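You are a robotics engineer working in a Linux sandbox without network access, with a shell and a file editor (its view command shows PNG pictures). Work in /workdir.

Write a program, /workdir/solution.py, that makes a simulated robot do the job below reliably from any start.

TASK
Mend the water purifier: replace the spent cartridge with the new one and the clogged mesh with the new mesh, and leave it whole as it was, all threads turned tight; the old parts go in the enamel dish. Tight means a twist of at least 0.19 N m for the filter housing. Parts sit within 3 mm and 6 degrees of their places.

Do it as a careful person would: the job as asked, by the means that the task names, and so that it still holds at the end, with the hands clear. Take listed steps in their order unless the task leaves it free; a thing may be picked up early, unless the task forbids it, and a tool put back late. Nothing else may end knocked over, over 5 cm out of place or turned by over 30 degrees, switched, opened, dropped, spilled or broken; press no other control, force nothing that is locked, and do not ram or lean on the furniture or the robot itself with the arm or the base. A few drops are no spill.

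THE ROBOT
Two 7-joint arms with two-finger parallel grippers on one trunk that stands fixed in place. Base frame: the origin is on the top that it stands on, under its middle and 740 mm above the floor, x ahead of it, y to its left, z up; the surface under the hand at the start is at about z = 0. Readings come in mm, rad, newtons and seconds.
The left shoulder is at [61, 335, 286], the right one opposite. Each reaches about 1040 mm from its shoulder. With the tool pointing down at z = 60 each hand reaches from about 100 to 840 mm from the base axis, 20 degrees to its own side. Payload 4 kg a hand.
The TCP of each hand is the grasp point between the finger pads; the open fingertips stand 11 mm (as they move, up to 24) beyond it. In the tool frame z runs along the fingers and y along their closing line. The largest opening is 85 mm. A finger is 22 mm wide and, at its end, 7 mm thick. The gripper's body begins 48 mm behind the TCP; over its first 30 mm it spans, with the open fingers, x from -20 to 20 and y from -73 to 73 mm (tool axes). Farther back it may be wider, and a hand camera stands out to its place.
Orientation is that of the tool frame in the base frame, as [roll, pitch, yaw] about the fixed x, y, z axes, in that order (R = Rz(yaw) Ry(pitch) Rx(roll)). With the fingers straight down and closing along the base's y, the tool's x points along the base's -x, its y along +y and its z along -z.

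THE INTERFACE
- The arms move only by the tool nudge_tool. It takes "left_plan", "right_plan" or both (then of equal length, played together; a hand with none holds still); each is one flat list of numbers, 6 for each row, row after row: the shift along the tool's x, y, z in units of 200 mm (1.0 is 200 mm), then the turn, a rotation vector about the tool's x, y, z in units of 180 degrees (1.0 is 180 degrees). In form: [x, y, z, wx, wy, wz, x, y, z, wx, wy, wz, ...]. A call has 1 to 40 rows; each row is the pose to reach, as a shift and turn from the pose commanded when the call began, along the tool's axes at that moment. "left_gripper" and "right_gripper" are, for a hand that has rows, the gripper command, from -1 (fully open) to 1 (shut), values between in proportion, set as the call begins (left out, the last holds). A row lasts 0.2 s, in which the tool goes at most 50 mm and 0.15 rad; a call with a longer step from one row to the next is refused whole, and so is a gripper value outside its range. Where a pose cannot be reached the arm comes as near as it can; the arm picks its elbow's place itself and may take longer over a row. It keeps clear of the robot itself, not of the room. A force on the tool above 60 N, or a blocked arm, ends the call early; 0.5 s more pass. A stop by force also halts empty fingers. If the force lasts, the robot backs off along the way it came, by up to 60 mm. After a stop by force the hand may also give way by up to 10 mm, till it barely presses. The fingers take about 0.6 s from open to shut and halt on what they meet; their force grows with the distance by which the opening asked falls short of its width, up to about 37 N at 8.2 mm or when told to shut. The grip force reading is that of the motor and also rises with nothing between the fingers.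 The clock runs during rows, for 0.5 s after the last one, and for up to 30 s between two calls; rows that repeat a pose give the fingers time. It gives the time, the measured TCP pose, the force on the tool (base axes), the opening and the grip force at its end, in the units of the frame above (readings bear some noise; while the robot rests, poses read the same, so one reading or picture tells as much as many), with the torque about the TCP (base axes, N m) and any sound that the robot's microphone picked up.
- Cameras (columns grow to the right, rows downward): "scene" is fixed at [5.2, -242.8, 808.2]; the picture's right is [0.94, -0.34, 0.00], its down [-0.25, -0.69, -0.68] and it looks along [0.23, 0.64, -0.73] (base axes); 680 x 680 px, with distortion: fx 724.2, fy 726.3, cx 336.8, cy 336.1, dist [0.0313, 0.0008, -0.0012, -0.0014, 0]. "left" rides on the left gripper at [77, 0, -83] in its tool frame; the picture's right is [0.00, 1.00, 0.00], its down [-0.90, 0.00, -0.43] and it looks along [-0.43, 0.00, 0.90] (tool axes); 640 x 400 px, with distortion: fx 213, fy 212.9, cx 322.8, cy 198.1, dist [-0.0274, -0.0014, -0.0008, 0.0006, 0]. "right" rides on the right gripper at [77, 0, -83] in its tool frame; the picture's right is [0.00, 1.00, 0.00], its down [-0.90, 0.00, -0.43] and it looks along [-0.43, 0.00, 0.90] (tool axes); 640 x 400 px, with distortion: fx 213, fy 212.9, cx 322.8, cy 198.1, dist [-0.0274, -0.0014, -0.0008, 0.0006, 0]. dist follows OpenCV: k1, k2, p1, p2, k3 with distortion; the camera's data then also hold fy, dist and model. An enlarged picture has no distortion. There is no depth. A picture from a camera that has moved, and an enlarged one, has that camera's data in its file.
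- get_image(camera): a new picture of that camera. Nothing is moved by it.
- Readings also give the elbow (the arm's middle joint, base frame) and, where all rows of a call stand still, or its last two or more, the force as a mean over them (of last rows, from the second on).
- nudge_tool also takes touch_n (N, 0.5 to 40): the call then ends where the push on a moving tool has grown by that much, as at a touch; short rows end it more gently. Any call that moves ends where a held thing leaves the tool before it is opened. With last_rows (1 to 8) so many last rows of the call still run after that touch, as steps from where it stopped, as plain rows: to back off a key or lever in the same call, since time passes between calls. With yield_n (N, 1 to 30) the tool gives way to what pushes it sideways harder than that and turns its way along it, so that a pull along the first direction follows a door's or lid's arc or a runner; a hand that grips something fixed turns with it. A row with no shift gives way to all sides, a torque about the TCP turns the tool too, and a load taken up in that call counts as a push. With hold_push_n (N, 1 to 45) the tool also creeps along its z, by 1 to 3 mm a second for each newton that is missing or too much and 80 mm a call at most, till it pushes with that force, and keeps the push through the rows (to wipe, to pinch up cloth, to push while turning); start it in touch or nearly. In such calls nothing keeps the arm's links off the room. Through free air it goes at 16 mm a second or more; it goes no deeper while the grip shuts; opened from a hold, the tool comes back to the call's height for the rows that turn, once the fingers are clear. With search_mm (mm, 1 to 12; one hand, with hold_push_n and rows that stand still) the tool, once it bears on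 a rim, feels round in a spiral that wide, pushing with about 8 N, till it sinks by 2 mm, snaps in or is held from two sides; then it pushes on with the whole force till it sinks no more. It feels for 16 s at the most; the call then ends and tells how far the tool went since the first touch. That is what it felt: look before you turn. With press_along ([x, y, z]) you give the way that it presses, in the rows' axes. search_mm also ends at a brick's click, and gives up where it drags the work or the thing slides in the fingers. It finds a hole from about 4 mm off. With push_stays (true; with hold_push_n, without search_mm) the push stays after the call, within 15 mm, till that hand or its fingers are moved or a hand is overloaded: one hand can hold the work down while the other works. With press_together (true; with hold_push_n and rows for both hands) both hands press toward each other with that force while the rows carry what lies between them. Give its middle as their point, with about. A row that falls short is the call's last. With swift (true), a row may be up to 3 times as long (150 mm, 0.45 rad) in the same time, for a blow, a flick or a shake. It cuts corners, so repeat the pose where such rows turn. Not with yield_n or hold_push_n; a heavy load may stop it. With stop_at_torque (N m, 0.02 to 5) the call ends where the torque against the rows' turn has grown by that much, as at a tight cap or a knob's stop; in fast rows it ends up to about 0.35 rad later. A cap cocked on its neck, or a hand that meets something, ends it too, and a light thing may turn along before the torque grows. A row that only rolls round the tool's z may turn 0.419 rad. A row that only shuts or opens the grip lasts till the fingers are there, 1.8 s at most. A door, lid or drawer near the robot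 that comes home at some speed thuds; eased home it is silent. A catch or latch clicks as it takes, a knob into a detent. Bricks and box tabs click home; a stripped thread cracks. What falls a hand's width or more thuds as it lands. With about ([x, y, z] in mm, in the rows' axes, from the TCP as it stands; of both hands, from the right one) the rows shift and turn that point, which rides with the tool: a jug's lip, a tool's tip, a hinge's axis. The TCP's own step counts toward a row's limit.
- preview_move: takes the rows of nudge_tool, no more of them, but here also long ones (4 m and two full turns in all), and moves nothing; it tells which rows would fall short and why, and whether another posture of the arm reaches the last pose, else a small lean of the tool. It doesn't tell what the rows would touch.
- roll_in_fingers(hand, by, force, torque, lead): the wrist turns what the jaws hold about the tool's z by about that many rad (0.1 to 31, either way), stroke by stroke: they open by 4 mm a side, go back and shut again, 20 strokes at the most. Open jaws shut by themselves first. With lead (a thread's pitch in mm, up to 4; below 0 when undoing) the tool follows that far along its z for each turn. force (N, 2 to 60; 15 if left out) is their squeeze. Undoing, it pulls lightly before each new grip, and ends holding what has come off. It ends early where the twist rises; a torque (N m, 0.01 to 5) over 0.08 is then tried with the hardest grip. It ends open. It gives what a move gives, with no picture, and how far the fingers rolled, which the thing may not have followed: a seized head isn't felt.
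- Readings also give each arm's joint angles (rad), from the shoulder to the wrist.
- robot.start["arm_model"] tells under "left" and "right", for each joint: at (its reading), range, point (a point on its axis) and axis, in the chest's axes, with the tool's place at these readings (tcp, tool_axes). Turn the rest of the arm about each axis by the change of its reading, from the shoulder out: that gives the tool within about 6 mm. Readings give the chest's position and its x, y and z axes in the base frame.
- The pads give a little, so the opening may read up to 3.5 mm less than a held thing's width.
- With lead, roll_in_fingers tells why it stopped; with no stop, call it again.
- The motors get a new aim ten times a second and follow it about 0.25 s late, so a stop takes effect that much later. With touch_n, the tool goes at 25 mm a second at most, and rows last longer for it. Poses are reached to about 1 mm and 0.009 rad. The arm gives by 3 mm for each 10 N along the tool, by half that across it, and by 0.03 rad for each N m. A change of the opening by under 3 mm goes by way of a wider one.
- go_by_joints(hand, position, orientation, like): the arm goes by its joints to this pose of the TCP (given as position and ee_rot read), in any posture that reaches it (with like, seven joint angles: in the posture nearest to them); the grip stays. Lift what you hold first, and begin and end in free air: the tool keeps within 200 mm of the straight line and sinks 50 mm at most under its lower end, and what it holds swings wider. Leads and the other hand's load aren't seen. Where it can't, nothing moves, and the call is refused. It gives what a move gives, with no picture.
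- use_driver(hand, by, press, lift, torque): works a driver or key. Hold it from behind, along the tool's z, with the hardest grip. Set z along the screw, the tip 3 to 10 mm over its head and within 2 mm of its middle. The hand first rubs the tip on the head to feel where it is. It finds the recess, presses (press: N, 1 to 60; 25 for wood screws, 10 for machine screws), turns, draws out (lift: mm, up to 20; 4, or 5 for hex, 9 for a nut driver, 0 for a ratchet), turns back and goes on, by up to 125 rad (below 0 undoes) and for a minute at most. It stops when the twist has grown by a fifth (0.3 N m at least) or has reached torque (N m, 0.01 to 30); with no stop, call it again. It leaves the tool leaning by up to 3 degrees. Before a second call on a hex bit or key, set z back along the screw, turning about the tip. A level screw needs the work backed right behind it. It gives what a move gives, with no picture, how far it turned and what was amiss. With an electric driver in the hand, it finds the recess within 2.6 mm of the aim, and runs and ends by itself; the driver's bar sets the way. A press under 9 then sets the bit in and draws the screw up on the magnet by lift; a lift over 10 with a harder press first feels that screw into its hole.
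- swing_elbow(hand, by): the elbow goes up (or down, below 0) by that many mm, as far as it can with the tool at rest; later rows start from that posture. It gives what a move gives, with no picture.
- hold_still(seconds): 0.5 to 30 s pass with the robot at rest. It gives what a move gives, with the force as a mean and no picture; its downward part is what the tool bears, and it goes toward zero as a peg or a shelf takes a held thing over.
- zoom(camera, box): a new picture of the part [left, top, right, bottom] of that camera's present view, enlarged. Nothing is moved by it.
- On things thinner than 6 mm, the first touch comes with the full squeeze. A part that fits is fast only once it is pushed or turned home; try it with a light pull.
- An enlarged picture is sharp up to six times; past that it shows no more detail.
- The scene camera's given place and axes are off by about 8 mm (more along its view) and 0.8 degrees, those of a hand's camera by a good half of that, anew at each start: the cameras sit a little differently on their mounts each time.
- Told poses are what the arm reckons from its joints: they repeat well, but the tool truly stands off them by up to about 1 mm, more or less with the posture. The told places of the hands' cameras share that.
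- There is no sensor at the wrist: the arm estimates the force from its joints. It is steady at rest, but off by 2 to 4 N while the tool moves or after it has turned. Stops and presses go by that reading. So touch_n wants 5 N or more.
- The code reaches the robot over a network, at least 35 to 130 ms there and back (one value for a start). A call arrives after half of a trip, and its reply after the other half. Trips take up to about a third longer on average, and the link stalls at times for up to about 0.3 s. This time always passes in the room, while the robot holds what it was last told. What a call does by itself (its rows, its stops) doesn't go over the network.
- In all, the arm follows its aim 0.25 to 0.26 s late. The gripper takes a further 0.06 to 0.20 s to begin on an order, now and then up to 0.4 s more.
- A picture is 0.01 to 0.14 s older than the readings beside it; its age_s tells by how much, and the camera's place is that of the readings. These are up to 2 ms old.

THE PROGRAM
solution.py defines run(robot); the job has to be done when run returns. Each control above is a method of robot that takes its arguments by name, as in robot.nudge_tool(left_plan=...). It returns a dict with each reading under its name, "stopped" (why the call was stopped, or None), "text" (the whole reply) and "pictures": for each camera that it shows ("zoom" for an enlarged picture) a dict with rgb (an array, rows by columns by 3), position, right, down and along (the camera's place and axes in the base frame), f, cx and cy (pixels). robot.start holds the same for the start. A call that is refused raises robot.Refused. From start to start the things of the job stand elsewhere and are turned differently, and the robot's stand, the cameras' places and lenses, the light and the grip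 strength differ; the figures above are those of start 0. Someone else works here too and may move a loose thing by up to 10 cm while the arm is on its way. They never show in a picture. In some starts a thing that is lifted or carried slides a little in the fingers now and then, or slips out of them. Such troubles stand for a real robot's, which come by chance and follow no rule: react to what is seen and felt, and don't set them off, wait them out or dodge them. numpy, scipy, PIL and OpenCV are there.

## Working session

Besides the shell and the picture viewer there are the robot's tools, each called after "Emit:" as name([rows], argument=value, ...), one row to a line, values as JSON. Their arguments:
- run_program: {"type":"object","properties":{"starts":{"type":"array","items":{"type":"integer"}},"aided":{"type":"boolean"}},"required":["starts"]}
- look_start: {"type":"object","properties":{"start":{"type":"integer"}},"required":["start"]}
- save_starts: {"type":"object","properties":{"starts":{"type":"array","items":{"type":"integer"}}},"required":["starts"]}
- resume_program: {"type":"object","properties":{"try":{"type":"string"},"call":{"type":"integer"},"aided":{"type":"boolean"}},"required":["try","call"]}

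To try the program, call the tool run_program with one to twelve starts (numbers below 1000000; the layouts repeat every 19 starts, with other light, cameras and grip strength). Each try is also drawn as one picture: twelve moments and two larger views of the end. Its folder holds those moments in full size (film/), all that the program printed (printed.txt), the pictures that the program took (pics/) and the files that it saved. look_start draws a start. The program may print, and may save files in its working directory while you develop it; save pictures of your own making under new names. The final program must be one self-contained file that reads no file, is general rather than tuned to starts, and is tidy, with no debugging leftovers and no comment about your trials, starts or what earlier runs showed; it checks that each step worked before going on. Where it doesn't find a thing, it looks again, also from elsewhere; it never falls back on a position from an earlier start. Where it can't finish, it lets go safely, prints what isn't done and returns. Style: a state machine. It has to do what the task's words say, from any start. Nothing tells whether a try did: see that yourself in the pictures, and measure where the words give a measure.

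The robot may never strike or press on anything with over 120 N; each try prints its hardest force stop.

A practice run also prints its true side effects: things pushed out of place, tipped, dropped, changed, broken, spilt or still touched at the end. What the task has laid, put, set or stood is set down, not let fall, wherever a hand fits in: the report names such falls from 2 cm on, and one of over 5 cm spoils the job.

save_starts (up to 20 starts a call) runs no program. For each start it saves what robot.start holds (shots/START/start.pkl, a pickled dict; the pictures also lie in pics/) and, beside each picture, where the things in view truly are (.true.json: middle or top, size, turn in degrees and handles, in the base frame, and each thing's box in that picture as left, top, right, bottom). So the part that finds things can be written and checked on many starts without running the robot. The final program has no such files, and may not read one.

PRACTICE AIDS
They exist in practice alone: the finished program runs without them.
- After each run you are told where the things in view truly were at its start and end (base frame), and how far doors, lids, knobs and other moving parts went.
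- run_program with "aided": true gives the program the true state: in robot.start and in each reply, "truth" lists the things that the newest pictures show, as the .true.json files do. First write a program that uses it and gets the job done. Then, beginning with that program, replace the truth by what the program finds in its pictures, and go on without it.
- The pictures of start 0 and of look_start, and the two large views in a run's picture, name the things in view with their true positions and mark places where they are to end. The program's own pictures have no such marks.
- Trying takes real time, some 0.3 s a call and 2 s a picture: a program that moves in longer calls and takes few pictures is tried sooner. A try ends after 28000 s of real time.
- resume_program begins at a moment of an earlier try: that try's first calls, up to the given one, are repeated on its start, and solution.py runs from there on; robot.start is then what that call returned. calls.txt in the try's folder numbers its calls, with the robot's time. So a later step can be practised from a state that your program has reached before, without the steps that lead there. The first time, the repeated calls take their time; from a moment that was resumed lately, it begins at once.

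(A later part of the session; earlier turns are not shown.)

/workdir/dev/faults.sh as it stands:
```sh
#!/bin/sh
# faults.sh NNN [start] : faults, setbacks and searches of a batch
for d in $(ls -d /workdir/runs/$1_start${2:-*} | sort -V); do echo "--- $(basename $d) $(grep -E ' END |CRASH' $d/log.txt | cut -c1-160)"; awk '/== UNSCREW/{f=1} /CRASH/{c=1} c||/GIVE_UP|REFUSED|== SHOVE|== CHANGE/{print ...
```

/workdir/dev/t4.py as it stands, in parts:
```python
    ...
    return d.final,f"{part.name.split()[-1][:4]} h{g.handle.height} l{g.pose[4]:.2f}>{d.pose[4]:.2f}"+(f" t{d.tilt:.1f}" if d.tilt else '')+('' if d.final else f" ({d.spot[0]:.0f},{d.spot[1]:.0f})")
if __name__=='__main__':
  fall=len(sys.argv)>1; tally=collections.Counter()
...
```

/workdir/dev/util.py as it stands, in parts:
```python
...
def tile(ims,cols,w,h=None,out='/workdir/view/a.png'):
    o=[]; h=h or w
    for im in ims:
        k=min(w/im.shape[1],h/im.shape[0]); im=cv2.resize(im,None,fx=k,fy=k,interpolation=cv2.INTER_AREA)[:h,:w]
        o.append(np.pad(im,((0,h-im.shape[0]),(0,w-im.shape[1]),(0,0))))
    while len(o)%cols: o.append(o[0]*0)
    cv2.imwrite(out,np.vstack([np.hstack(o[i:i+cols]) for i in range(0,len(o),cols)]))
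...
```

```bash
cd /workdir/runs/024_start203; ls; ls pics | wc -l; ls pics | tail -60 | tr '\n' ' '; sed -n '1,3p' calls.txt | cut -c1-250; sed -n '360,470p' calls.txt | cut -c1-110
```

```text
calls.txt
film
film.png
pics
printed.txt
solution.py
290
453_right.json 453_right.png 457_right.json 457_right.png 458_zoom.json 458_zoom.png 461_zoom.json 461_zoom.png 462_right.json 462_right.png 465_zoom.json 465_zoom.png 466_right.json 466_right.png 472_zoom.json 472_zoom.png 475_zoom.json 475_zoom.png 482_right.json 482_right.png 485_right.json 485_right.png 488_right.json 488_right.png 492_right.json 492_right.png 499_right.json 499_right.png 500_zoom.json 500_zoom.png 503_right.json 503_right.png 508_zoom.json 508_zoom.png 512_zoom.json 512_zoom.png 513_right.json 513_right.png 514_zoom.json 514_zoom.png 518_zoom.json 518_zoom.png 519_right.json 519_right.png 525_zoom.json 525_zoom.png 528_zoom.json 528_zoom.png 534_right.json 534_right.png 535_zoom.json 535_zoom.png 538_right.json 538_right.png 630_right.json 630_right.png 631_zoom.json 631_zoom.png 636_right.json 636_right.png 1 1.6 s nudge_tool
2 3.2 s nudge_tool
3 11.2 s go_by_joints
360 604.4 s nudge_tool
361 605.6 s nudge_tool
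362 606.8 s nudge_tool
363 608.5 s nudge_tool
364 609.9 s nudge_tool
365 610.0 s zoom
366 611.5 s nudge_tool
367 612.7 s nudge_tool
368 613.9 s nudge_tool
369 615.1 s nudge_tool
370 616.9 s nudge_tool
371 618.3 s nudge_tool
372 618.4 s zoom
373 619.9 s nudge_tool
374 621.1 s nudge_tool
375 622.3 s nudge_tool
376 623.6 s nudge_tool
377 625.2 s nudge_tool
378 626.7 s nudge_tool
379 626.8 s zoom
380 628.3 s nudge_tool
381 629.5 s nudge_tool
382 630.7 s nudge_tool
383 631.9 s nudge_tool
384 633.5 s nudge_tool
385 634.9 s nudge_tool
386 636.4 s nudge_tool
387 636.5 s zoom
388 637.9 s nudge_tool
389 639.4 s nudge_tool
390 640.5 s nudge_tool
391 641.8 s nudge_tool
392 643.1 s nudge_tool
393 643.2 s zoom
394 644.6 s nudge_tool
395 645.9 s nudge_tool
396 647.0 s nudge_tool
397 648.3 s nudge_tool
398 649.9 s nudge_tool
399 651.3 s nudge_tool
400 651.5 s zoom
401 652.9 s nudge_tool
402 654.5 s hold_still
403 656.9 s nudge_tool
404 657.1 s preview_move
405 660.5 s nudge_tool
406 662.5 s go_by_joints
407 662.6 s get_image
408 662.7 s preview_move
409 665.3 s nudge_tool
410 665.5 s get_image
411 665.6 s preview_move
412 667.8 s nudge_tool
413 667.9 s get_image
414 668.4 s preview_move
415 672.4 s nudge_tool
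416 674.6 s go_by_joints
417 674.7 s get_image
418 682.8 s zoom
419 683.2 s preview_move
420 685.0 s nudge_tool
421 685.1 s zoom
422 685.4 s get_image
423 687.5 s nudge_tool
424 694.9 s nudge_tool
425 695.1 s zoom
426 695.3 s get_image
427 696.8 s nudge_tool
428 698.0 s nudge_tool
429 699.2 s nudge_tool
430 701.8 s nudge_tool
431 701.9 s zoom
432 703.3 s nudge_tool
433 704.9 s nudge_tool
434 705.0 s zoom
435 707.2 s hold_still
436 708.5 s nudge_tool
437 709.9 s nudge_tool
438 710.0 s preview_move
439 714.0 s nudge_tool
440 716.5 s go_by_joints
441 716.6 s get_image
442 716.8 s preview_move
443 719.4 s nudge_tool
444 719.5 s get_image
445 719.6 s preview_move
446 721.8 s nudge_tool
447 721.9 s get_image
448 722.0 s preview_move
449 724.6 s nudge_tool
450 726.8 s go_by_joints
451 726.9 s get_image
452 741.1 s preview_move
453 744.9 s nudge_tool
454 748.5 s nudge_tool
455 751.4 s go_by_joints
456 752.7 s nudge_tool
457 752.8 s get_image
458 753.1 s zoom
459 754.5 s nudge_tool
460 759.5 s nudge_tool
461 759.6 s get_image
462 763.6 s nudge_tool
463 764.8 s nudge_tool
464 766.5 s nudge_tool
465 770.3 s nudge_tool
466 770.4 s zoom
467 770.9 s preview_move
468 775.2 s nudge_tool
469 779.5 s nudge_tool
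470 779.6 s zoom
```

View /workdir/runs/024_start203/film.png

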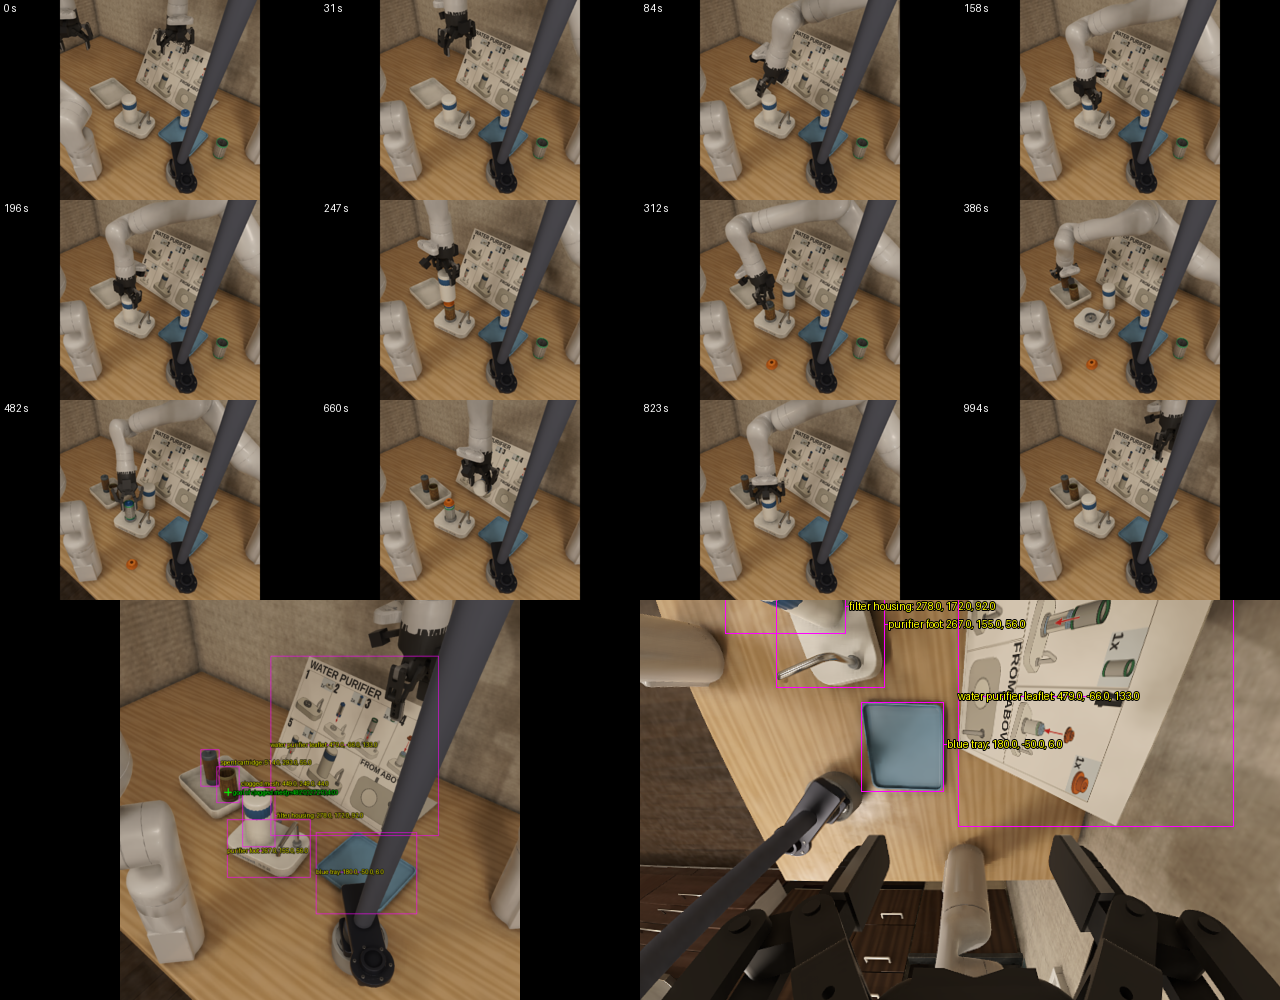

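```bash
cd /workdir/dev; cat > pics.py <<'EOF'
"""pics.py RUN call call ... : montage of the program's pictures by call number of calls.txt"""
from util import *
def bycall(r):
    calls=[int(l.split()[0]) for l in open(f'/workdir/runs/{r}/calls.txt') if l.split()[-1] in('zoom','get_image')]
    files=[f for f in sorted(glob.glob(f'/workdir/runs/{r}/pics/*.png'),key=lambda f:int(f.split('/')[-1].split('_')[0])) if '/000_' not in f]
    assert len(calls)==len(files),(len(calls),len(files)); return dict(zip(calls,files))
if __name__=='__main__':
    B=bycall(sys.argv[1]); ims=[]
    for a in sys.argv[2:]:
        lo,hi=(map(int,a.split('-')) if '-' in a else (int(a),int(a)))
        for c in B:
            if lo<=c<=hi: im=cv2.imread(B[c]); cv2.putText(im,str(c),(5,25),0,.9,(0,255,255),2); ims.append(im)
    n=len(ims); c=1 if n==1 else 2 if n<=4 else 3 if n<=9 else 4; w={1:1100,2:700,3:520,4:400}[c]; tile(ims,c,w,int(w*.625))
EOF
python pics.py 024_start203 330-380
```

```text
(no output)
```

View /workdir/view/a.png

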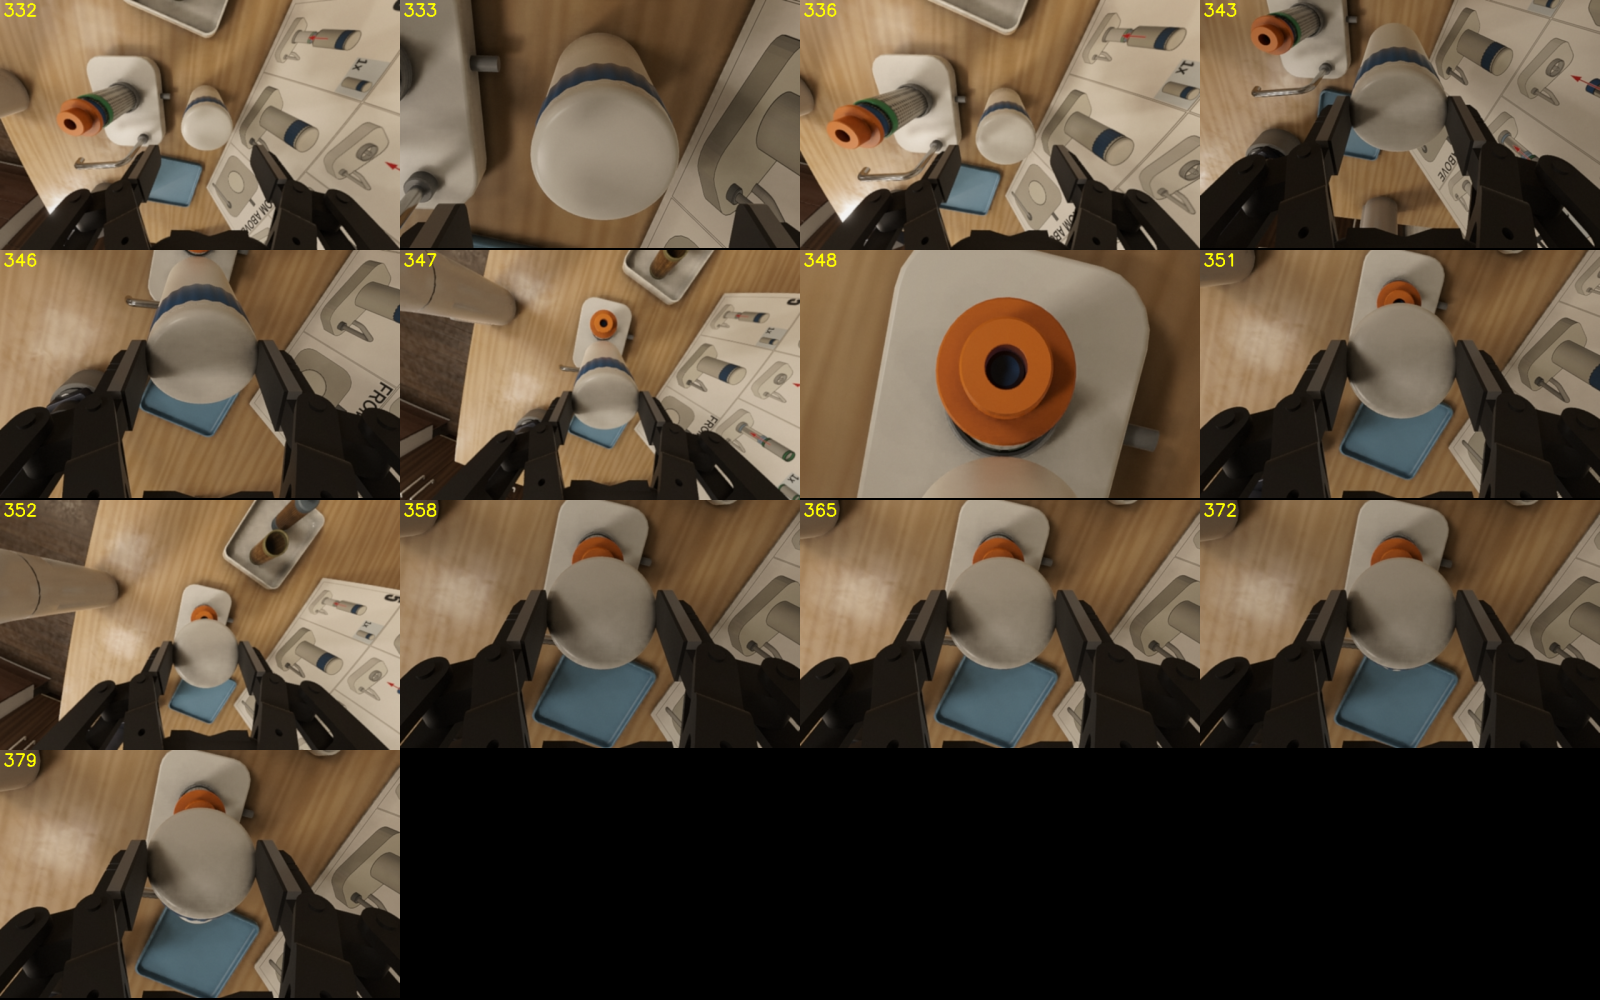

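```bash
cd /workdir; cat dev/stub_plain.py; cp dev/stub_plain.py solution.py
```

```text
import sys
sys.path.insert(0, '/workdir/dev')
import wrap
def run(robot):
    wrap.run(robot)
```

Emit:
run_program(starts=[203,205,200,208], aided=true)

```text
start 203: the program ran to its end; ended at 792 s after 469 calls; force stops 0; side effects: none; picture: runs/025_start203/film.png
truly, at the start (base frame, mm): purifier foot middle [266.0, 154.0, 56.0], turned -127.0 degrees; cartridge middle [229.0, -62.0, 55.0], turned -118.0 degrees; mesh middle [74.0, -174.0, 40.0], turned -153.0 degrees; filter housing middle [276.0, 171.0, 92.0], turned -127.0 degrees; enamel dish top [482.0, 272.0, 4.0], turned -145.0 degrees; water purifier leaflet middle [479.0, -66.0, 133.0], turned -141.0 degrees; enamel dish middle [482.0, 272.0, 15.0], turned -145.0 degrees; blue tray middle [180.0, -50.0, 6.0], turned -139.0 degrees
truly, at the end (base frame, mm): purifier foot middle [269.0, 155.0, 56.0], turned -126.0 degrees; cartridge middle [279.0, 172.0, 81.0], turned -108.0 degrees; filter housing middle [279.0, 172.0, 92.0], turned -173.0 degrees; spent cartridge middle [514.0, 294.0, 55.0], turned 66.0 degrees; clogged mesh middle [449.0, 250.0, 44.0], turned 111.0 degrees; enamel dish top [482.0, 272.0, 4.0], turned -145.0 degrees; water purifier leaflet middle [479.0, -66.0, 133.0], turned -141.0 degrees; blue tray middle [180.0, -50.0, 6.0], turned -139.0 degrees

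start 205: the program ran to its end; ended at 726 s after 448 calls; force stops 0; side effects: none; picture: runs/025_start205/film.png
truly, at the start (base frame, mm): purifier foot middle [187.0, 97.0, 56.0], turned -88.0 degrees; cartridge middle [309.0, 152.0, 51.0], turned -158.0 degrees; mesh middle [306.0, 26.0, 40.0], turned -106.0 degrees; filter housing middle [185.0, 117.0, 92.0], turned -88.0 degrees; enamel dish top [227.0, 340.0, 4.0], turned -77.0 degrees; water purifier leaflet middle [490.0, 108.0, 133.0], turned -80.0 degrees; blue tray middle [206.0, -145.0, 6.0], turned -98.0 degrees; enamel dish middle [227.0, 340.0, 15.0], turned -77.0 degrees
truly, at the end (base frame, mm): purifier foot middle [187.0, 99.0, 56.0], turned -88.0 degrees; cartridge middle [185.0, 119.0, 81.0], turned -147.0 degrees; mesh middle [185.0, 119.0, 70.0], turned -73.0 degrees; filter housing middle [185.0, 119.0, 92.0], turned -125.0 degrees; spent cartridge middle [218.0, 379.0, 55.0], turned -88.0 degrees; clogged mesh middle [236.0, 302.0, 44.0], turned -55.0 degrees; enamel dish top [227.0, 340.0, 4.0], turned -77.0 degrees; blue tray middle [206.0, -145.0, 6.0], turned -98.0 degrees; water purifier leaflet middle [490.0, 108.0, 133.0], turned -80.0 degrees

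start 200: the program ran to its end; ended at 775 s after 475 calls; force stops 0; side effects: none; picture: runs/025_start200/film.png
truly, at the start (base frame, mm): purifier foot middle [202.0, 118.0, 56.0], turned -89.0 degrees; cartridge middle [153.0, -277.0, 51.0], turned 119.0 degrees; mesh middle [227.0, -92.0, 44.0], turned 115.0 degrees; filter housing middle [201.0, 138.0, 92.0], turned -89.0 degrees; enamel dish top [281.0, 336.0, 4.0], turned -93.0 degrees; water purifier leaflet middle [503.0, 81.0, 133.0], turned -95.0 degrees; blue tray middle [235.0, -100.0, 6.0], turned -87.0 degrees; enamel dish middle [281.0, 336.0, 15.0], turned -93.0 degrees
truly, at the end (base frame, mm): purifier foot middle [201.0, 120.0, 56.0], turned -89.0 degrees; mesh middle [200.0, 140.0, 70.0], turned 137.0 degrees; filter housing middle [200.0, 140.0, 92.0], turned -139.0 degrees; spent cartridge middle [284.0, 375.0, 55.0], turned -102.0 degrees; clogged mesh middle [279.0, 295.0, 44.0], turned -171.0 degrees; enamel dish top [281.0, 336.0, 4.0], turned -93.0 degrees; blue tray middle [235.0, -100.0, 6.0], turned -87.0 degrees; water purifier leaflet middle [503.0, 81.0, 133.0], turned -95.0 degrees

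start 208: the program ran to its end; ended at 786 s after 461 calls; force stops 0; side effects: none; picture: runs/025_start208/film.png
truly, at the start (base frame, mm): purifier foot middle [211.0, 213.0, 56.0], turned -149.0 degrees; cartridge middle [115.0, -184.0, 51.0], turned -153.0 degrees; mesh middle [40.0, -109.0, 40.0], turned 38.0 degrees; filter housing middle [228.0, 224.0, 92.0], turned -149.0 degrees; enamel dish top [460.0, 298.0, 4.0], turned -122.0 degrees; water purifier leaflet middle [517.0, -34.0, 133.0], turned -143.0 degrees; enamel dish middle [460.0, 298.0, 15.0], turned -122.0 degrees; blue tray middle [170.0, -35.0, 6.0], turned -135.0 degrees
truly, at the end (base frame, mm): purifier foot middle [212.0, 213.0, 56.0], turned -150.0 degrees; filter housing middle [228.0, 224.0, 92.0], turned 157.0 degrees; spent cartridge middle [481.0, 331.0, 55.0], turned 111.0 degrees; clogged mesh middle [440.0, 265.0, 44.0], turned 12.0 degrees; enamel dish top [460.0, 298.0, 4.0], turned -122.0 degrees; water purifier leaflet middle [517.0, -34.0, 133.0], turned -143.0 degrees; blue tray middle [170.0, -35.0, 6.0], turned -135.0 degrees
```

```bash
cd /workdir/dev; cp main.py ../solution.py; sh faults.sh 025; grep -h measure_hold ../runs/02[1235]*/log.txt | sed -E 's/.* (q[0-9.]+) d\[([^,]*),([^,]*),([^]]*)\] ([a-z ]*)\[.*/\1 \2 \3 \4 \5/' > /tmp/h.txt; wc -l /tmp/h.txt; awk '{q=substr($1,2)} q<0.5||$2*$2>9||$4*$4>9' /tmp/h.txt | sort | tr '\n' ';'; python pics.py 024_start205 255-315
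```

```text
--- 025_start200   775 END []
524 SB stopped in row 11 (right hand): the held thing left the tool; the commanded pose is now the measured on
543 s129 4 v096 q[0.80,0.71] 6s filter housing [308,177,0.0] err[-1.0,-1.5,0.0] tilt0
--- 025_start203   792 END []
308 SB the retainer has slipped out
325 s37 3 v034 q[0.71,0.56] 3s retainer [60,174,0.0] err[0.0,2.6,0.0] tilt0
--- 025_start205   726 END []
--- 025_start208   786 END []
300 SB the retainer has slipped out
326 s35 4 v035 q[0.75,0.68] 4s retainer [67,135,0.0] err[0.9,1.5,0.0] tilt0
1254 /tmp/h.txt
q0.25 -5.6 1.4 -1.8 filter housing ;q0.25 -5.8 1.1 -1.8 filter housing ;q0.26 -10.9 1.8 -3.5 filter housing ;q0.26 -7.8 1.4 -2.5 filter housing ;q0.26 -8.0 1.5 -2.5 filter housing ;q0.26 12.2 1.9 2.2 filter housing ;q0.26 2.5 -0.9 0.3 filter housing ;q0.26 24.8 1.7 -19.2 filter housing ;q0.27 -0.2 1.9 -0.4 filter housing ;q0.27 -1.9 -0.5 -0.9 filter housing ;q0.27 -13.2 -0.2 -3.7 filter housing ;q0.27 -14.3 -1.3 -4.2 filter housing ;q0.27 -18.8 1.3 -7.1 filter housing ;q0.27 -19.5 1.9 -6.7 filter housing ;q0.27 1.4 -1.0 -0.1 filter housing ;q0.27 16.6 0.1 2.8 filter housing ;q0.27 17.8 -0.1 2.9 filter housing ;q0.27 3.6 -0.4 0.5 filter housing ;q0.28 -0.7 0.5 -0.3 filter housing ;q0.28 -1.9 -0.6 -1.0 filter housing ;q0.28 -10.1 -0.9 -2.8 filter housing ;q0.28 -2.2 -0.6 -0.8 filter housing ;q0.28 -9.8 0.1 -3.0 filter housing ;q0.28 0.7 0.2 -0.3 filter housing ;q0.28 1.6 0.5 -0.1 filter housing ;q0.28 16.5 -0.5 2.9 filter housing ;q0.28 16.8 -0.2 2.8 filter housing ;q0.28 17.2 -0.1 2.9 filter housing ;q0.28 17.9 0.2 2.7 filter housing ;q0.28 2.0 -0.7 -0.0 filter housing ;q0.28 9.4 -1.3 1.6 filter housing ;q0.29 -10.2 0.1 -3.1 filter housing ;q0.29 -10.5 0.3 -3.0 filter housing ;q0.29 -13.3 0.1 -3.8 filter housing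 ;q0.29 -3.7 0.1 -1.1 filter housing ;q0.29 -8.2 -0.6 -2.6 filter housing ;q0.29 1.6 2.6 -0.1 filter housing ;q0.29 16.3 -0.2 2.6 filter housing ;q0.29 16.6 0.1 2.5 filter housing ;q0.29 16.7 -0.0 2.8 filter housing ;q0.29 4.8 -0.5 0.5 filter housing ;q0.30 -10.7 -0.7 -3.0 filter housing ;q0.30 -10.9 0.0 -3.3 filter housing ;q0.30 -11.6 0.6 -3.7 filter housing ;q0.30 -11.8 0.7 -3.6 filter housing ;q0.30 -11.9 0.2 -3.6 filter housing ;q0.30 -12.7 1.1 -3.7 filter housing ;q0.30 -14.3 0.5 -4.1 filter housing ;q0.30 -16.1 0.5 -4.3 filter housing ;q0.30 -19.4 1.1 -6.1 filter housing ;q0.30 -9.9 0.2 -2.7 filter housing ;q0.30 1.9 1.1 -0.2 filter housing ;q0.30 13.6 1.2 2.4 filter housing ;q0.30 17.0 -0.9 2.6 filter housing ;q0.30 17.2 -1.2 3.0 filter housing ;q0.30 8.9 1.9 1.5 filter housing ;q0.31 -11.1 0.9 -3.4 filter housing ;q0.31 -11.3 1.2 -3.3 filter housing ;q0.31 -11.8 0.9 -3.5 filter housing ;q0.31 -12.5 1.1 -3.5 filter housing ;q0.31 -12.9 0.9 -3.7 filter housing ;q0.31 -13.4 0.9 -3.6 filter housing ;q0.31 -13.5 0.4 -3.8 filter housing ;q0.31 -13.6 0.5 -4.1 filter housing ;q0.31 -13.8 0.6 -4.0 filter housing ;q0.31 -15.2 -0.5 -4.6 filter housing ;q0.31 3.8 -1.0 0.3 filter housing ;q0.31 4.1 -1.1 0.6 filter housing ;q0.32 -12.0 1.4 -3.5 filter housing ;q0.32 -12.1 1.3 -3.5 filter housing ;q0.32 -12.6 0.9 -3.6 filter housing ;q0.32 -12.9 0.4 -3.9 filter housing ;q0.32 -13.1 1.2 -3.7 filter housing ;q0.32 -14.0 0.8 -3.9 filter housing ;q0.32 -14.3 0.7 -4.2 filter housing ;q0.32 -15.5 0.2 -5.0 filter housing ;q0.32 -15.5 3.1 -5.4 filter housing ;q0.32 -6.5 1.4 -2.3 filter housing ;q0.32 -6.7 1.9 -2.2 filter housing ;q0.32 -7.5 1.5 -2.5 filter housing ;q0.32 -9.4 0.7 -2.8 filter housing ;q0.32 2.7 2.3 0.5 filter housing ;q0.32 6.6 2.4 0.9 filter housing ;q0.32 7.9 2.0 1.4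 filter housing ;q0.33 -13.1 0.4 -4.0 filter housing ;q0.33 -31.1 -1.9 3.8 filter housing ;q0.33 -6.6 -1.0 -2.5 filter housing ;q0.33 1.5 3.0 -0.0 filter housing ;q0.33 2.2 3.0 0.1 filter housing ;q0.33 2.3 3.0 -0.2 filter housing ;q0.33 2.9 2.8 0.1 filter housing ;q0.33 3.5 2.3 0.7 filter housing ;q0.33 8.4 2.0 1.4 filter housing ;q0.34 -10.4 1.0 -3.5 filter housing ;q0.34 -13.8 0.5 -3.9 filter housing ;q0.34 -5.4 1.5 -1.7 filter housing ;q0.34 2.3 2.3 -0.0 filter housing ;q0.34 4.4 2.3 0.3 filter housing ;q0.35 7.8 1.7 1.2 filter housing ;q0.36 -5.7 1.9 -1.7 filter housing ;q0.51 2.3 1.8 15.8 filter housing ;q0.63 -5.6 0.2 -7.8 new mesh ;q0.64 -0.7 -0.7 6.0 spent cartridge ;q0.64 -3.2 -0.2 0.3 new cartridge ;q0.64 -3.7 0.4 -0.6 new cartridge ;q0.64 -6.7 0.0 -8.8 new mesh ;q0.65 -0.5 0.4 -8.3 new mesh ;q0.66 -4.5 -0.8 22.2 new cartridge ;q0.67 0.3 -0.1 3.4 spent cartridge ;q0.69 -1.0 -0.3 -4.1 clogged mesh ;q0.71 0.7 -0.9 7.0 spent cartridge ;q0.72 -0.4 0.1 5.1 new cartridge ;q0.72 0.3 0.2 7.7 new mesh ;q0.73 -3.3 -0.5 -0.6 new cartridge ;q0.73 3.1 0.4 1.2 new cartridge ;q0.74 -0.0 -0.8 10.0 filter housing ;q0.76 -4.5 -0.5 -1.3 new cartridge ;q0.77 -0.7 1.3 3.5 spent cartridge ;q0.78 0.3 0.1 9.8 new mesh ;q0.79 -0.1 -0.0 8.7 new mesh ;q0.79 -2.7 -0.4 10.3 filter housing ;q0.84 -0.3 0.3 4.3 filter housing ;
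```

```bash
cd /workdir/runs; for s in 203 208; do grep -B32 -A4 "slipped out" 025_start$s/log.txt | grep -v refresh | cut -c1-170; echo; done; grep -B22 -A3 "SETBACK stopped" 025_start200/log.txt | grep -v refresh| cut -c1-200
```

```text
  278 s24 measure v025 q0.87 d[0.2,-0.2,0.8] filter housing [385.4,82.4,1.0] ax[0.000,0.000,1.000] err[0.4,1.4,1.0] tilt0
  278 == FETCH retainer (after call 134, real 513s cpu 75s 292MB)
  278 PLAN grip h12 dinf lean0.0 cost4.2 [278.61,173.15,151.60,1.18,0.00]
  280   #136 nudge {plan:5} [278.7,173.6,189.6] h1.176 l0.001 F[-0.4,-0.5,1.4] Tz-0.13 w77.2 g0 q3 -0.31 
  282   #137 nudge {plan:1,gripper:-0.06} [279.0,173.5,189.7] h1.176 l0.001 F[-0.7,-0.8,1.1] Tz-0.18 w45.2 g0 q3 -0.31 
  282 s28 measure_purifier v027 q0.63 d[0.4,-0.4,0.0] purifier [279.0,173.3,0.0] yaw-124.5 err[1.8,1.4,-0.0] tilt0 yaw-125 | retainer err[0.0,1.3,-0.0] tilt0
  282 s29 measure v027 q0.75 d[0.1,0.2,0.1] retainer [279.1,173.5,122.1] ax[0.000,0.000,1.000] err[0.1,1.5,0.1] tilt0
  284   #140 nudge {plan:3} [279.0,173.5,189.7] h1.176 l0.001 F[-0.7,-0.8,1.1] Tz-0.17 w45.2 g0 q3 -0.31 
  286   #141 nudge {plan:7,touch_n:7} [279.0,173.1,170.4] h1.176 l0.001 F[0.2,0.2,1.4] Tz-0.01 w45.2 g0 q3 -0.30 
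  288   #143 nudge {plan:6,touch_n:7} [279.4,173.7,154.1] h1.185 l-0.002 F[-0.7,1.0,0.3] Tz0.03 w45.2 g0 q3 -0.30 
  290   #144 nudge {plan:3} [278.7,174.0,151.6] h1.176 l-0.000 F[-0.1,0.1,0.0] Tz0.04 w45.2 g0 q3 -0.30 
  291   #145 nudge {plan:3} [279.5,172.7,151.8] h1.176 l-0.000 F[-0.3,-0.0,-0.8] Tz0.04 w45.2 g0 q3 -0.30 
  292   #146 nudge {plan:3} [278.8,173.8,151.5] h1.176 l-0.000 F[-0.1,-0.4,-1.0] Tz-0.06 w45.2 g0 q3 -0.30 
  293   #147 nudge {plan:1,gripper:1.0} [278.8,173.7,151.5] h1.176 l-0.000 F[-0.1,-0.4,-1.0] Tz-0.05 w27.2 g38 q3 -0.30 
  295   #148 nudge {plan:5} [278.9,173.6,187.8] h1.176 l-0.000 F[-0.1,-0.3,-1.7] Tz-0.01 w27.2 g39 q3 -0.31 
  295 == CARRY retainer (after call 148, real 533s cpu 77s 292MB)
  295 s33 measure_hold v029 q0.71 d[-0.0,0.1,-0.5] retainer [279.0,173.8,158.9] ax[-0.002,0.001,1.000] err[1.0,1.8,-0.1] tilt0
  295 PLAN deliver finalFalse tilt0.00 cost4.2 [62.82,173.57,28.91,0.79,0.00]
  297   #151 nudge {plan:8} [24.2,133.4,186.6] h0.789 l0.004 F[0.3,0.1,0.3] Tz0.02 w27.2 g39 q3 -0.25 
  297 s34 measure_hold v030 q0.79 d[-0.0,-0.8,-0.0] retainer [23.7,134.1,157.7] ax[0.013,0.004,1.000] err[0.8,2.1,-0.3] tilt0
  297 == SET_DOWN retainer (after call 153, real 542s cpu 77s 292MB)
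  299   #154 nudge {plan:5} [63.4,172.9,187.0] h0.782 l-0.012 F[-0.6,0.2,-0.3] Tz-0.1 w27.2 g38 q3 -0.23 
  305   #155 nudge {plan:35,touch_n:7} [62.9,173.4,88.9] h0.789 l-0.010 F[0.0,-1.2,-0.5] Tz0.19 w0.0 g31 q3 -0.21 {'stopped': 'stopped in row 24 (right hand): the held th
  308   #156 nudge {plan:13,touch_n:7} [63.2,172.8,42.6] h0.789 l-0.010 F[2.2,0.8,0.0] Tz-0.07 w0.0 g31 q3 -0.18 
  308 !! SETBACK the retainer has slipped out
  308 == RECOVER retainer (after call 156, real 554s cpu 77s 292MB)
  310   #157 hold_ {seconds:1} [63.2,172.8,42.7] h0.789 l-0.010 F[2.1,0.9,-0.4] Tz-0.08 w0.0 g32 q3 -0.18 
  311   #158 nudge {plan:1,gripper:-0.34} [63.2,172.8,42.7] h0.789 l-0.010 F[2.0,0.9,-0.4] Tz-0.08 w57.2 g0 q3 -0.18 
  313   #159 nudge {plan:9} [63.1,172.7,207.9] h0.789 l-0.010 F[0.2,0.1,-1.0] Tz0.02 w56.8 g0 q3 -0.24 

  267 == FETCH retainer (after call 127, real 504s cpu 73s 301MB)
  267 PLAN grip h12 dinf lean0.0 cost4.2 [230.37,225.72,151.60,1.18,0.00]
  269   #129 nudge {plan:5} [230.3,225.4,189.8] h1.178 l0.005 F[-0.3,-0.1,0.8] Tz-0.1 w77.6 g0 q3 -0.28 
  270   #130 nudge {plan:1,gripper:-0.06} [230.4,225.2,189.7] h1.176 l0.005 F[-0.0,0.1,0.5] Tz-0.13 w44.4 g0 q3 -0.28 
  270 s25 measure_purifier v027 q0.65 d[0.4,-0.4,0.0] purifier [230.3,225.3,0.0] yaw-148.2 err[2.7,0.7,0.0] tilt0 yaw-148 | retainer err[1.3,0.3,-0.0] tilt0
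  270 s26 measure v027 q0.82 d[0.1,0.2,0.2] retainer [230.5,225.5,122.2] ax[0.000,0.000,1.000] err[1.5,0.5,0.2] tilt0
  272   #133 nudge {plan:3} [230.6,225.9,190.7] h1.185 l-0.005 F[0.2,-0.0,-0.4] Tz-0.26 w44.8 g0 q3 -0.28 
  274   #134 nudge {plan:7,touch_n:7} [229.8,225.5,170.0] h1.176 l0.001 F[0.1,-0.2,1.4] Tz0.1 w44.4 g0 q3 -0.28 
  276   #136 nudge {plan:6,touch_n:7} [230.9,225.7,153.8] h1.176 l0.005 F[-0.4,0.8,-0.4] Tz0.11 w44.4 g0 q3 -0.28 
  278   #137 nudge {plan:3} [230.9,225.6,151.9] h1.177 l-0.007 F[-0.2,0.9,-0.3] Tz0.08 w44.4 g0 q3 -0.28 
  279   #138 nudge {plan:3} [230.0,224.7,151.8] h1.176 l0.002 F[-0.1,0.8,-1.2] Tz0.1 w44.4 g0 q3 -0.27 
  280   #139 nudge {plan:3} [230.5,225.8,152.2] h1.184 l0.003 F[-0.1,0.2,-1.1] Tz0.05 w44.4 g0 q3 -0.28 
  281   #140 nudge {plan:1,gripper:1.0} [230.5,225.9,152.3] h1.184 l0.002 F[-0.1,0.2,-0.9] Tz0.0 w27.6 g26 q3 -0.28 
  283   #141 nudge {plan:5} [229.8,225.3,187.5] h1.184 l0.002 F[-0.2,-0.4,-2.1] Tz0.0 w27.6 g26 q3 -0.28 
  283 == CARRY retainer (after call 141, real 524s cpu 74s 301MB)
  283 s29 measure_hold v029 q0.77 d[-0.5,1.1,-0.3] retainer [230.5,224.4,157.7] ax[0.002,0.002,1.000] err[1.6,1.4,0.7] tilt0
  283 PLAN deliver finalFalse tilt0.00 cost4.2 [67.07,134.95,29.79,2.75,-0.00]
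  287   #144 nudge {plan:14} [118.6,114.5,187.5] h2.745 l-0.000 F[-0.8,1.0,-3.0] Tz0.18 w27.6 g25 q3 -0.73 
  289   #145 go_by {} [117.6,113.7,187.9] h2.745 l0.005 F[-1.6,-0.5,-3.0] Tz0.25 w27.6 g26 q3 -0.05 
  289 s30 measure_hold v030 q0.77 d[-1.7,-0.1,0.0] retainer [120.2,113.7,158.1] ax[-0.004,0.003,1.000] err[1.1,0.8,0.1] tilt0
  289 == SET_DOWN retainer (after call 147, real 536s cpu 75s 301MB)
  292   #148 nudge {plan:5} [65.6,135.6,187.7] h2.752 l-0.007 F[-0.2,0.0,-2.5] Tz0.26 w27.6 g26 q3 -0.08 
  296   #149 nudge {plan:34,touch_n:7} [66.3,135.9,104.3] h2.752 l-0.001 F[0.5,0.4,-0.9] Tz-0.06 w0.0 g21 q3 -0.06 {'stopped': 'stopped in row 20 (right hand): the held t
  300   #150 nudge {plan:16,touch_n:7} [65.3,134.9,43.5] h2.752 l-0.001 F[-0.9,-0.7,0.9] Tz0.35 w0.0 g21 q3 -0.06 
  300 !! SETBACK the retainer has slipped out
  300 == RECOVER retainer (after call 150, real 548s cpu 75s 301MB)
  302   #151 hold_ {seconds:1} [65.3,135.0,43.6] h2.752 l-0.001 F[-1.4,-1.1,0.8] Tz0.33 w0.0 g21 q3 -0.06 
  303   #152 nudge {plan:1,gripper:-0.34} [65.3,135.1,43.6] h2.752 l-0.000 F[-1.0,0.1,-0.8] Tz0.18 w57.2 g0 q3 -0.06 
  305   #153 nudge {plan:9} [65.0,135.0,208.2] h2.752 l-0.000 F[-1.7,-0.0,-0.1] Tz0.18 w57.2 g0 q3 -0.08 

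  506   #307 nudge {plan:4} [202.1,142.5,190.4] h1.374 l0.237 F[0.5,0.7,0.8] Tz-0.17 w45.2 g0 q3 -0.27 
  506 s120 measure v089 q0.76 d[0.2,-0.1,-0.0] retainer [200.6,138.5,121.6] ax[0.000,0.000,1.000] err[-0.4,-1.5,-0.4] tilt0
  506 == FETCH filter housing (after call 308, real 847s cpu 91s 312MB)
  506 PLAN grip h100 dinf lean0.0 cost0.0 [343.47,154.78,99.52,0.98,0.00]
  508   #310 nudge {plan:5} [343.9,155.0,180.1] h0.984 l-0.004 F[1.3,1.4,2.7] Tz-0.06 w45.2 g0 q3 -0.18 
  508   #311 nudge {plan:1,gripper:-0.81} [343.4,154.7,180.0] h0.986 l-0.004 F[1.6,0.9,3.0] Tz-0.17 w77.2 g0 q3 -0.18 
  508 s125 measure v091 q0.83 d[0.4,-0.3,0.3] filter housing [344.0,154.7,-0.2] ax[0.000,0.000,1.000] err[-1.0,-1.3,-0.2] tilt0
  510   #314 nudge {plan:3} [343.9,155.0,179.9] h0.981 l-0.000 F[1.2,0.8,2.5] Tz-0.13 w77.2 g0 q3 -0.18 
  512   #315 nudge {plan:8,touch_n:7} [344.6,154.3,153.9] h0.981 l-0.000 F[-0.1,0.8,-0.6] Tz0.04 w77.2 g0 q3 -0.17 
  516   #317 nudge {plan:14,touch_n:7} [343.3,154.9,101.5] h0.981 l-0.000 F[0.9,-0.2,-0.1] Tz0.03 w77.2 g0 q3 -0.17 
  517   #318 nudge {plan:3} [344.1,153.9,99.3] h0.981 l-0.000 F[0.5,0.2,-0.6] Tz0.04 w77.2 g0 q3 -0.17 
  518   #319 nudge {plan:3} [343.4,155.2,100.5] h0.981 l-0.000 F[0.5,0.0,-0.8] Tz-0.07 w77.2 g0 q3 -0.17 
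  520   #320 nudge {plan:3} [344.9,154.9,99.6] h0.981 l-0.000 F[1.3,0.9,0.3] Tz-0.15 w77.2 g0 q3 -0.17 
  521   #321 nudge {plan:1,gripper:1.0} [344.7,154.6,99.8] h0.979 l-0.000 F[0.9,0.6,1.0] Tz-0.06 w60.0 g41 q3 -0.17 
  524   #322 nudge {plan:16} [344.1,155.2,208.5] h0.981 l0.005 F[1.7,-0.4,0.2] Tz0.0 w0.0 g34 q3 -0.18 {'stopped': 'stopped in row 11 (right hand): the held thing left the tool; the commanded pose is 
  524 !! SETBACK stopped in row 11 (right hand): the held thing left the tool; the commanded pose is now the measured one
  524 == RECOVER filter housing (after call 322, real 865s cpu 92s 312MB)
  526   #323 hold_ {seconds:1} [344.0,155.1,208.1] h0.981 l0.005 F[1.6,0.2,0.3] Tz-0.01 w0.0 g34 q3 -0.18 
  527   #324 nudge {plan:1,gripper:-0.34} [344.0,155.1,208.0] h0.981 l0.005 F[1.5,0.0,0.9] Tz0.03 w57.6 g0 q3 -0.18 
```

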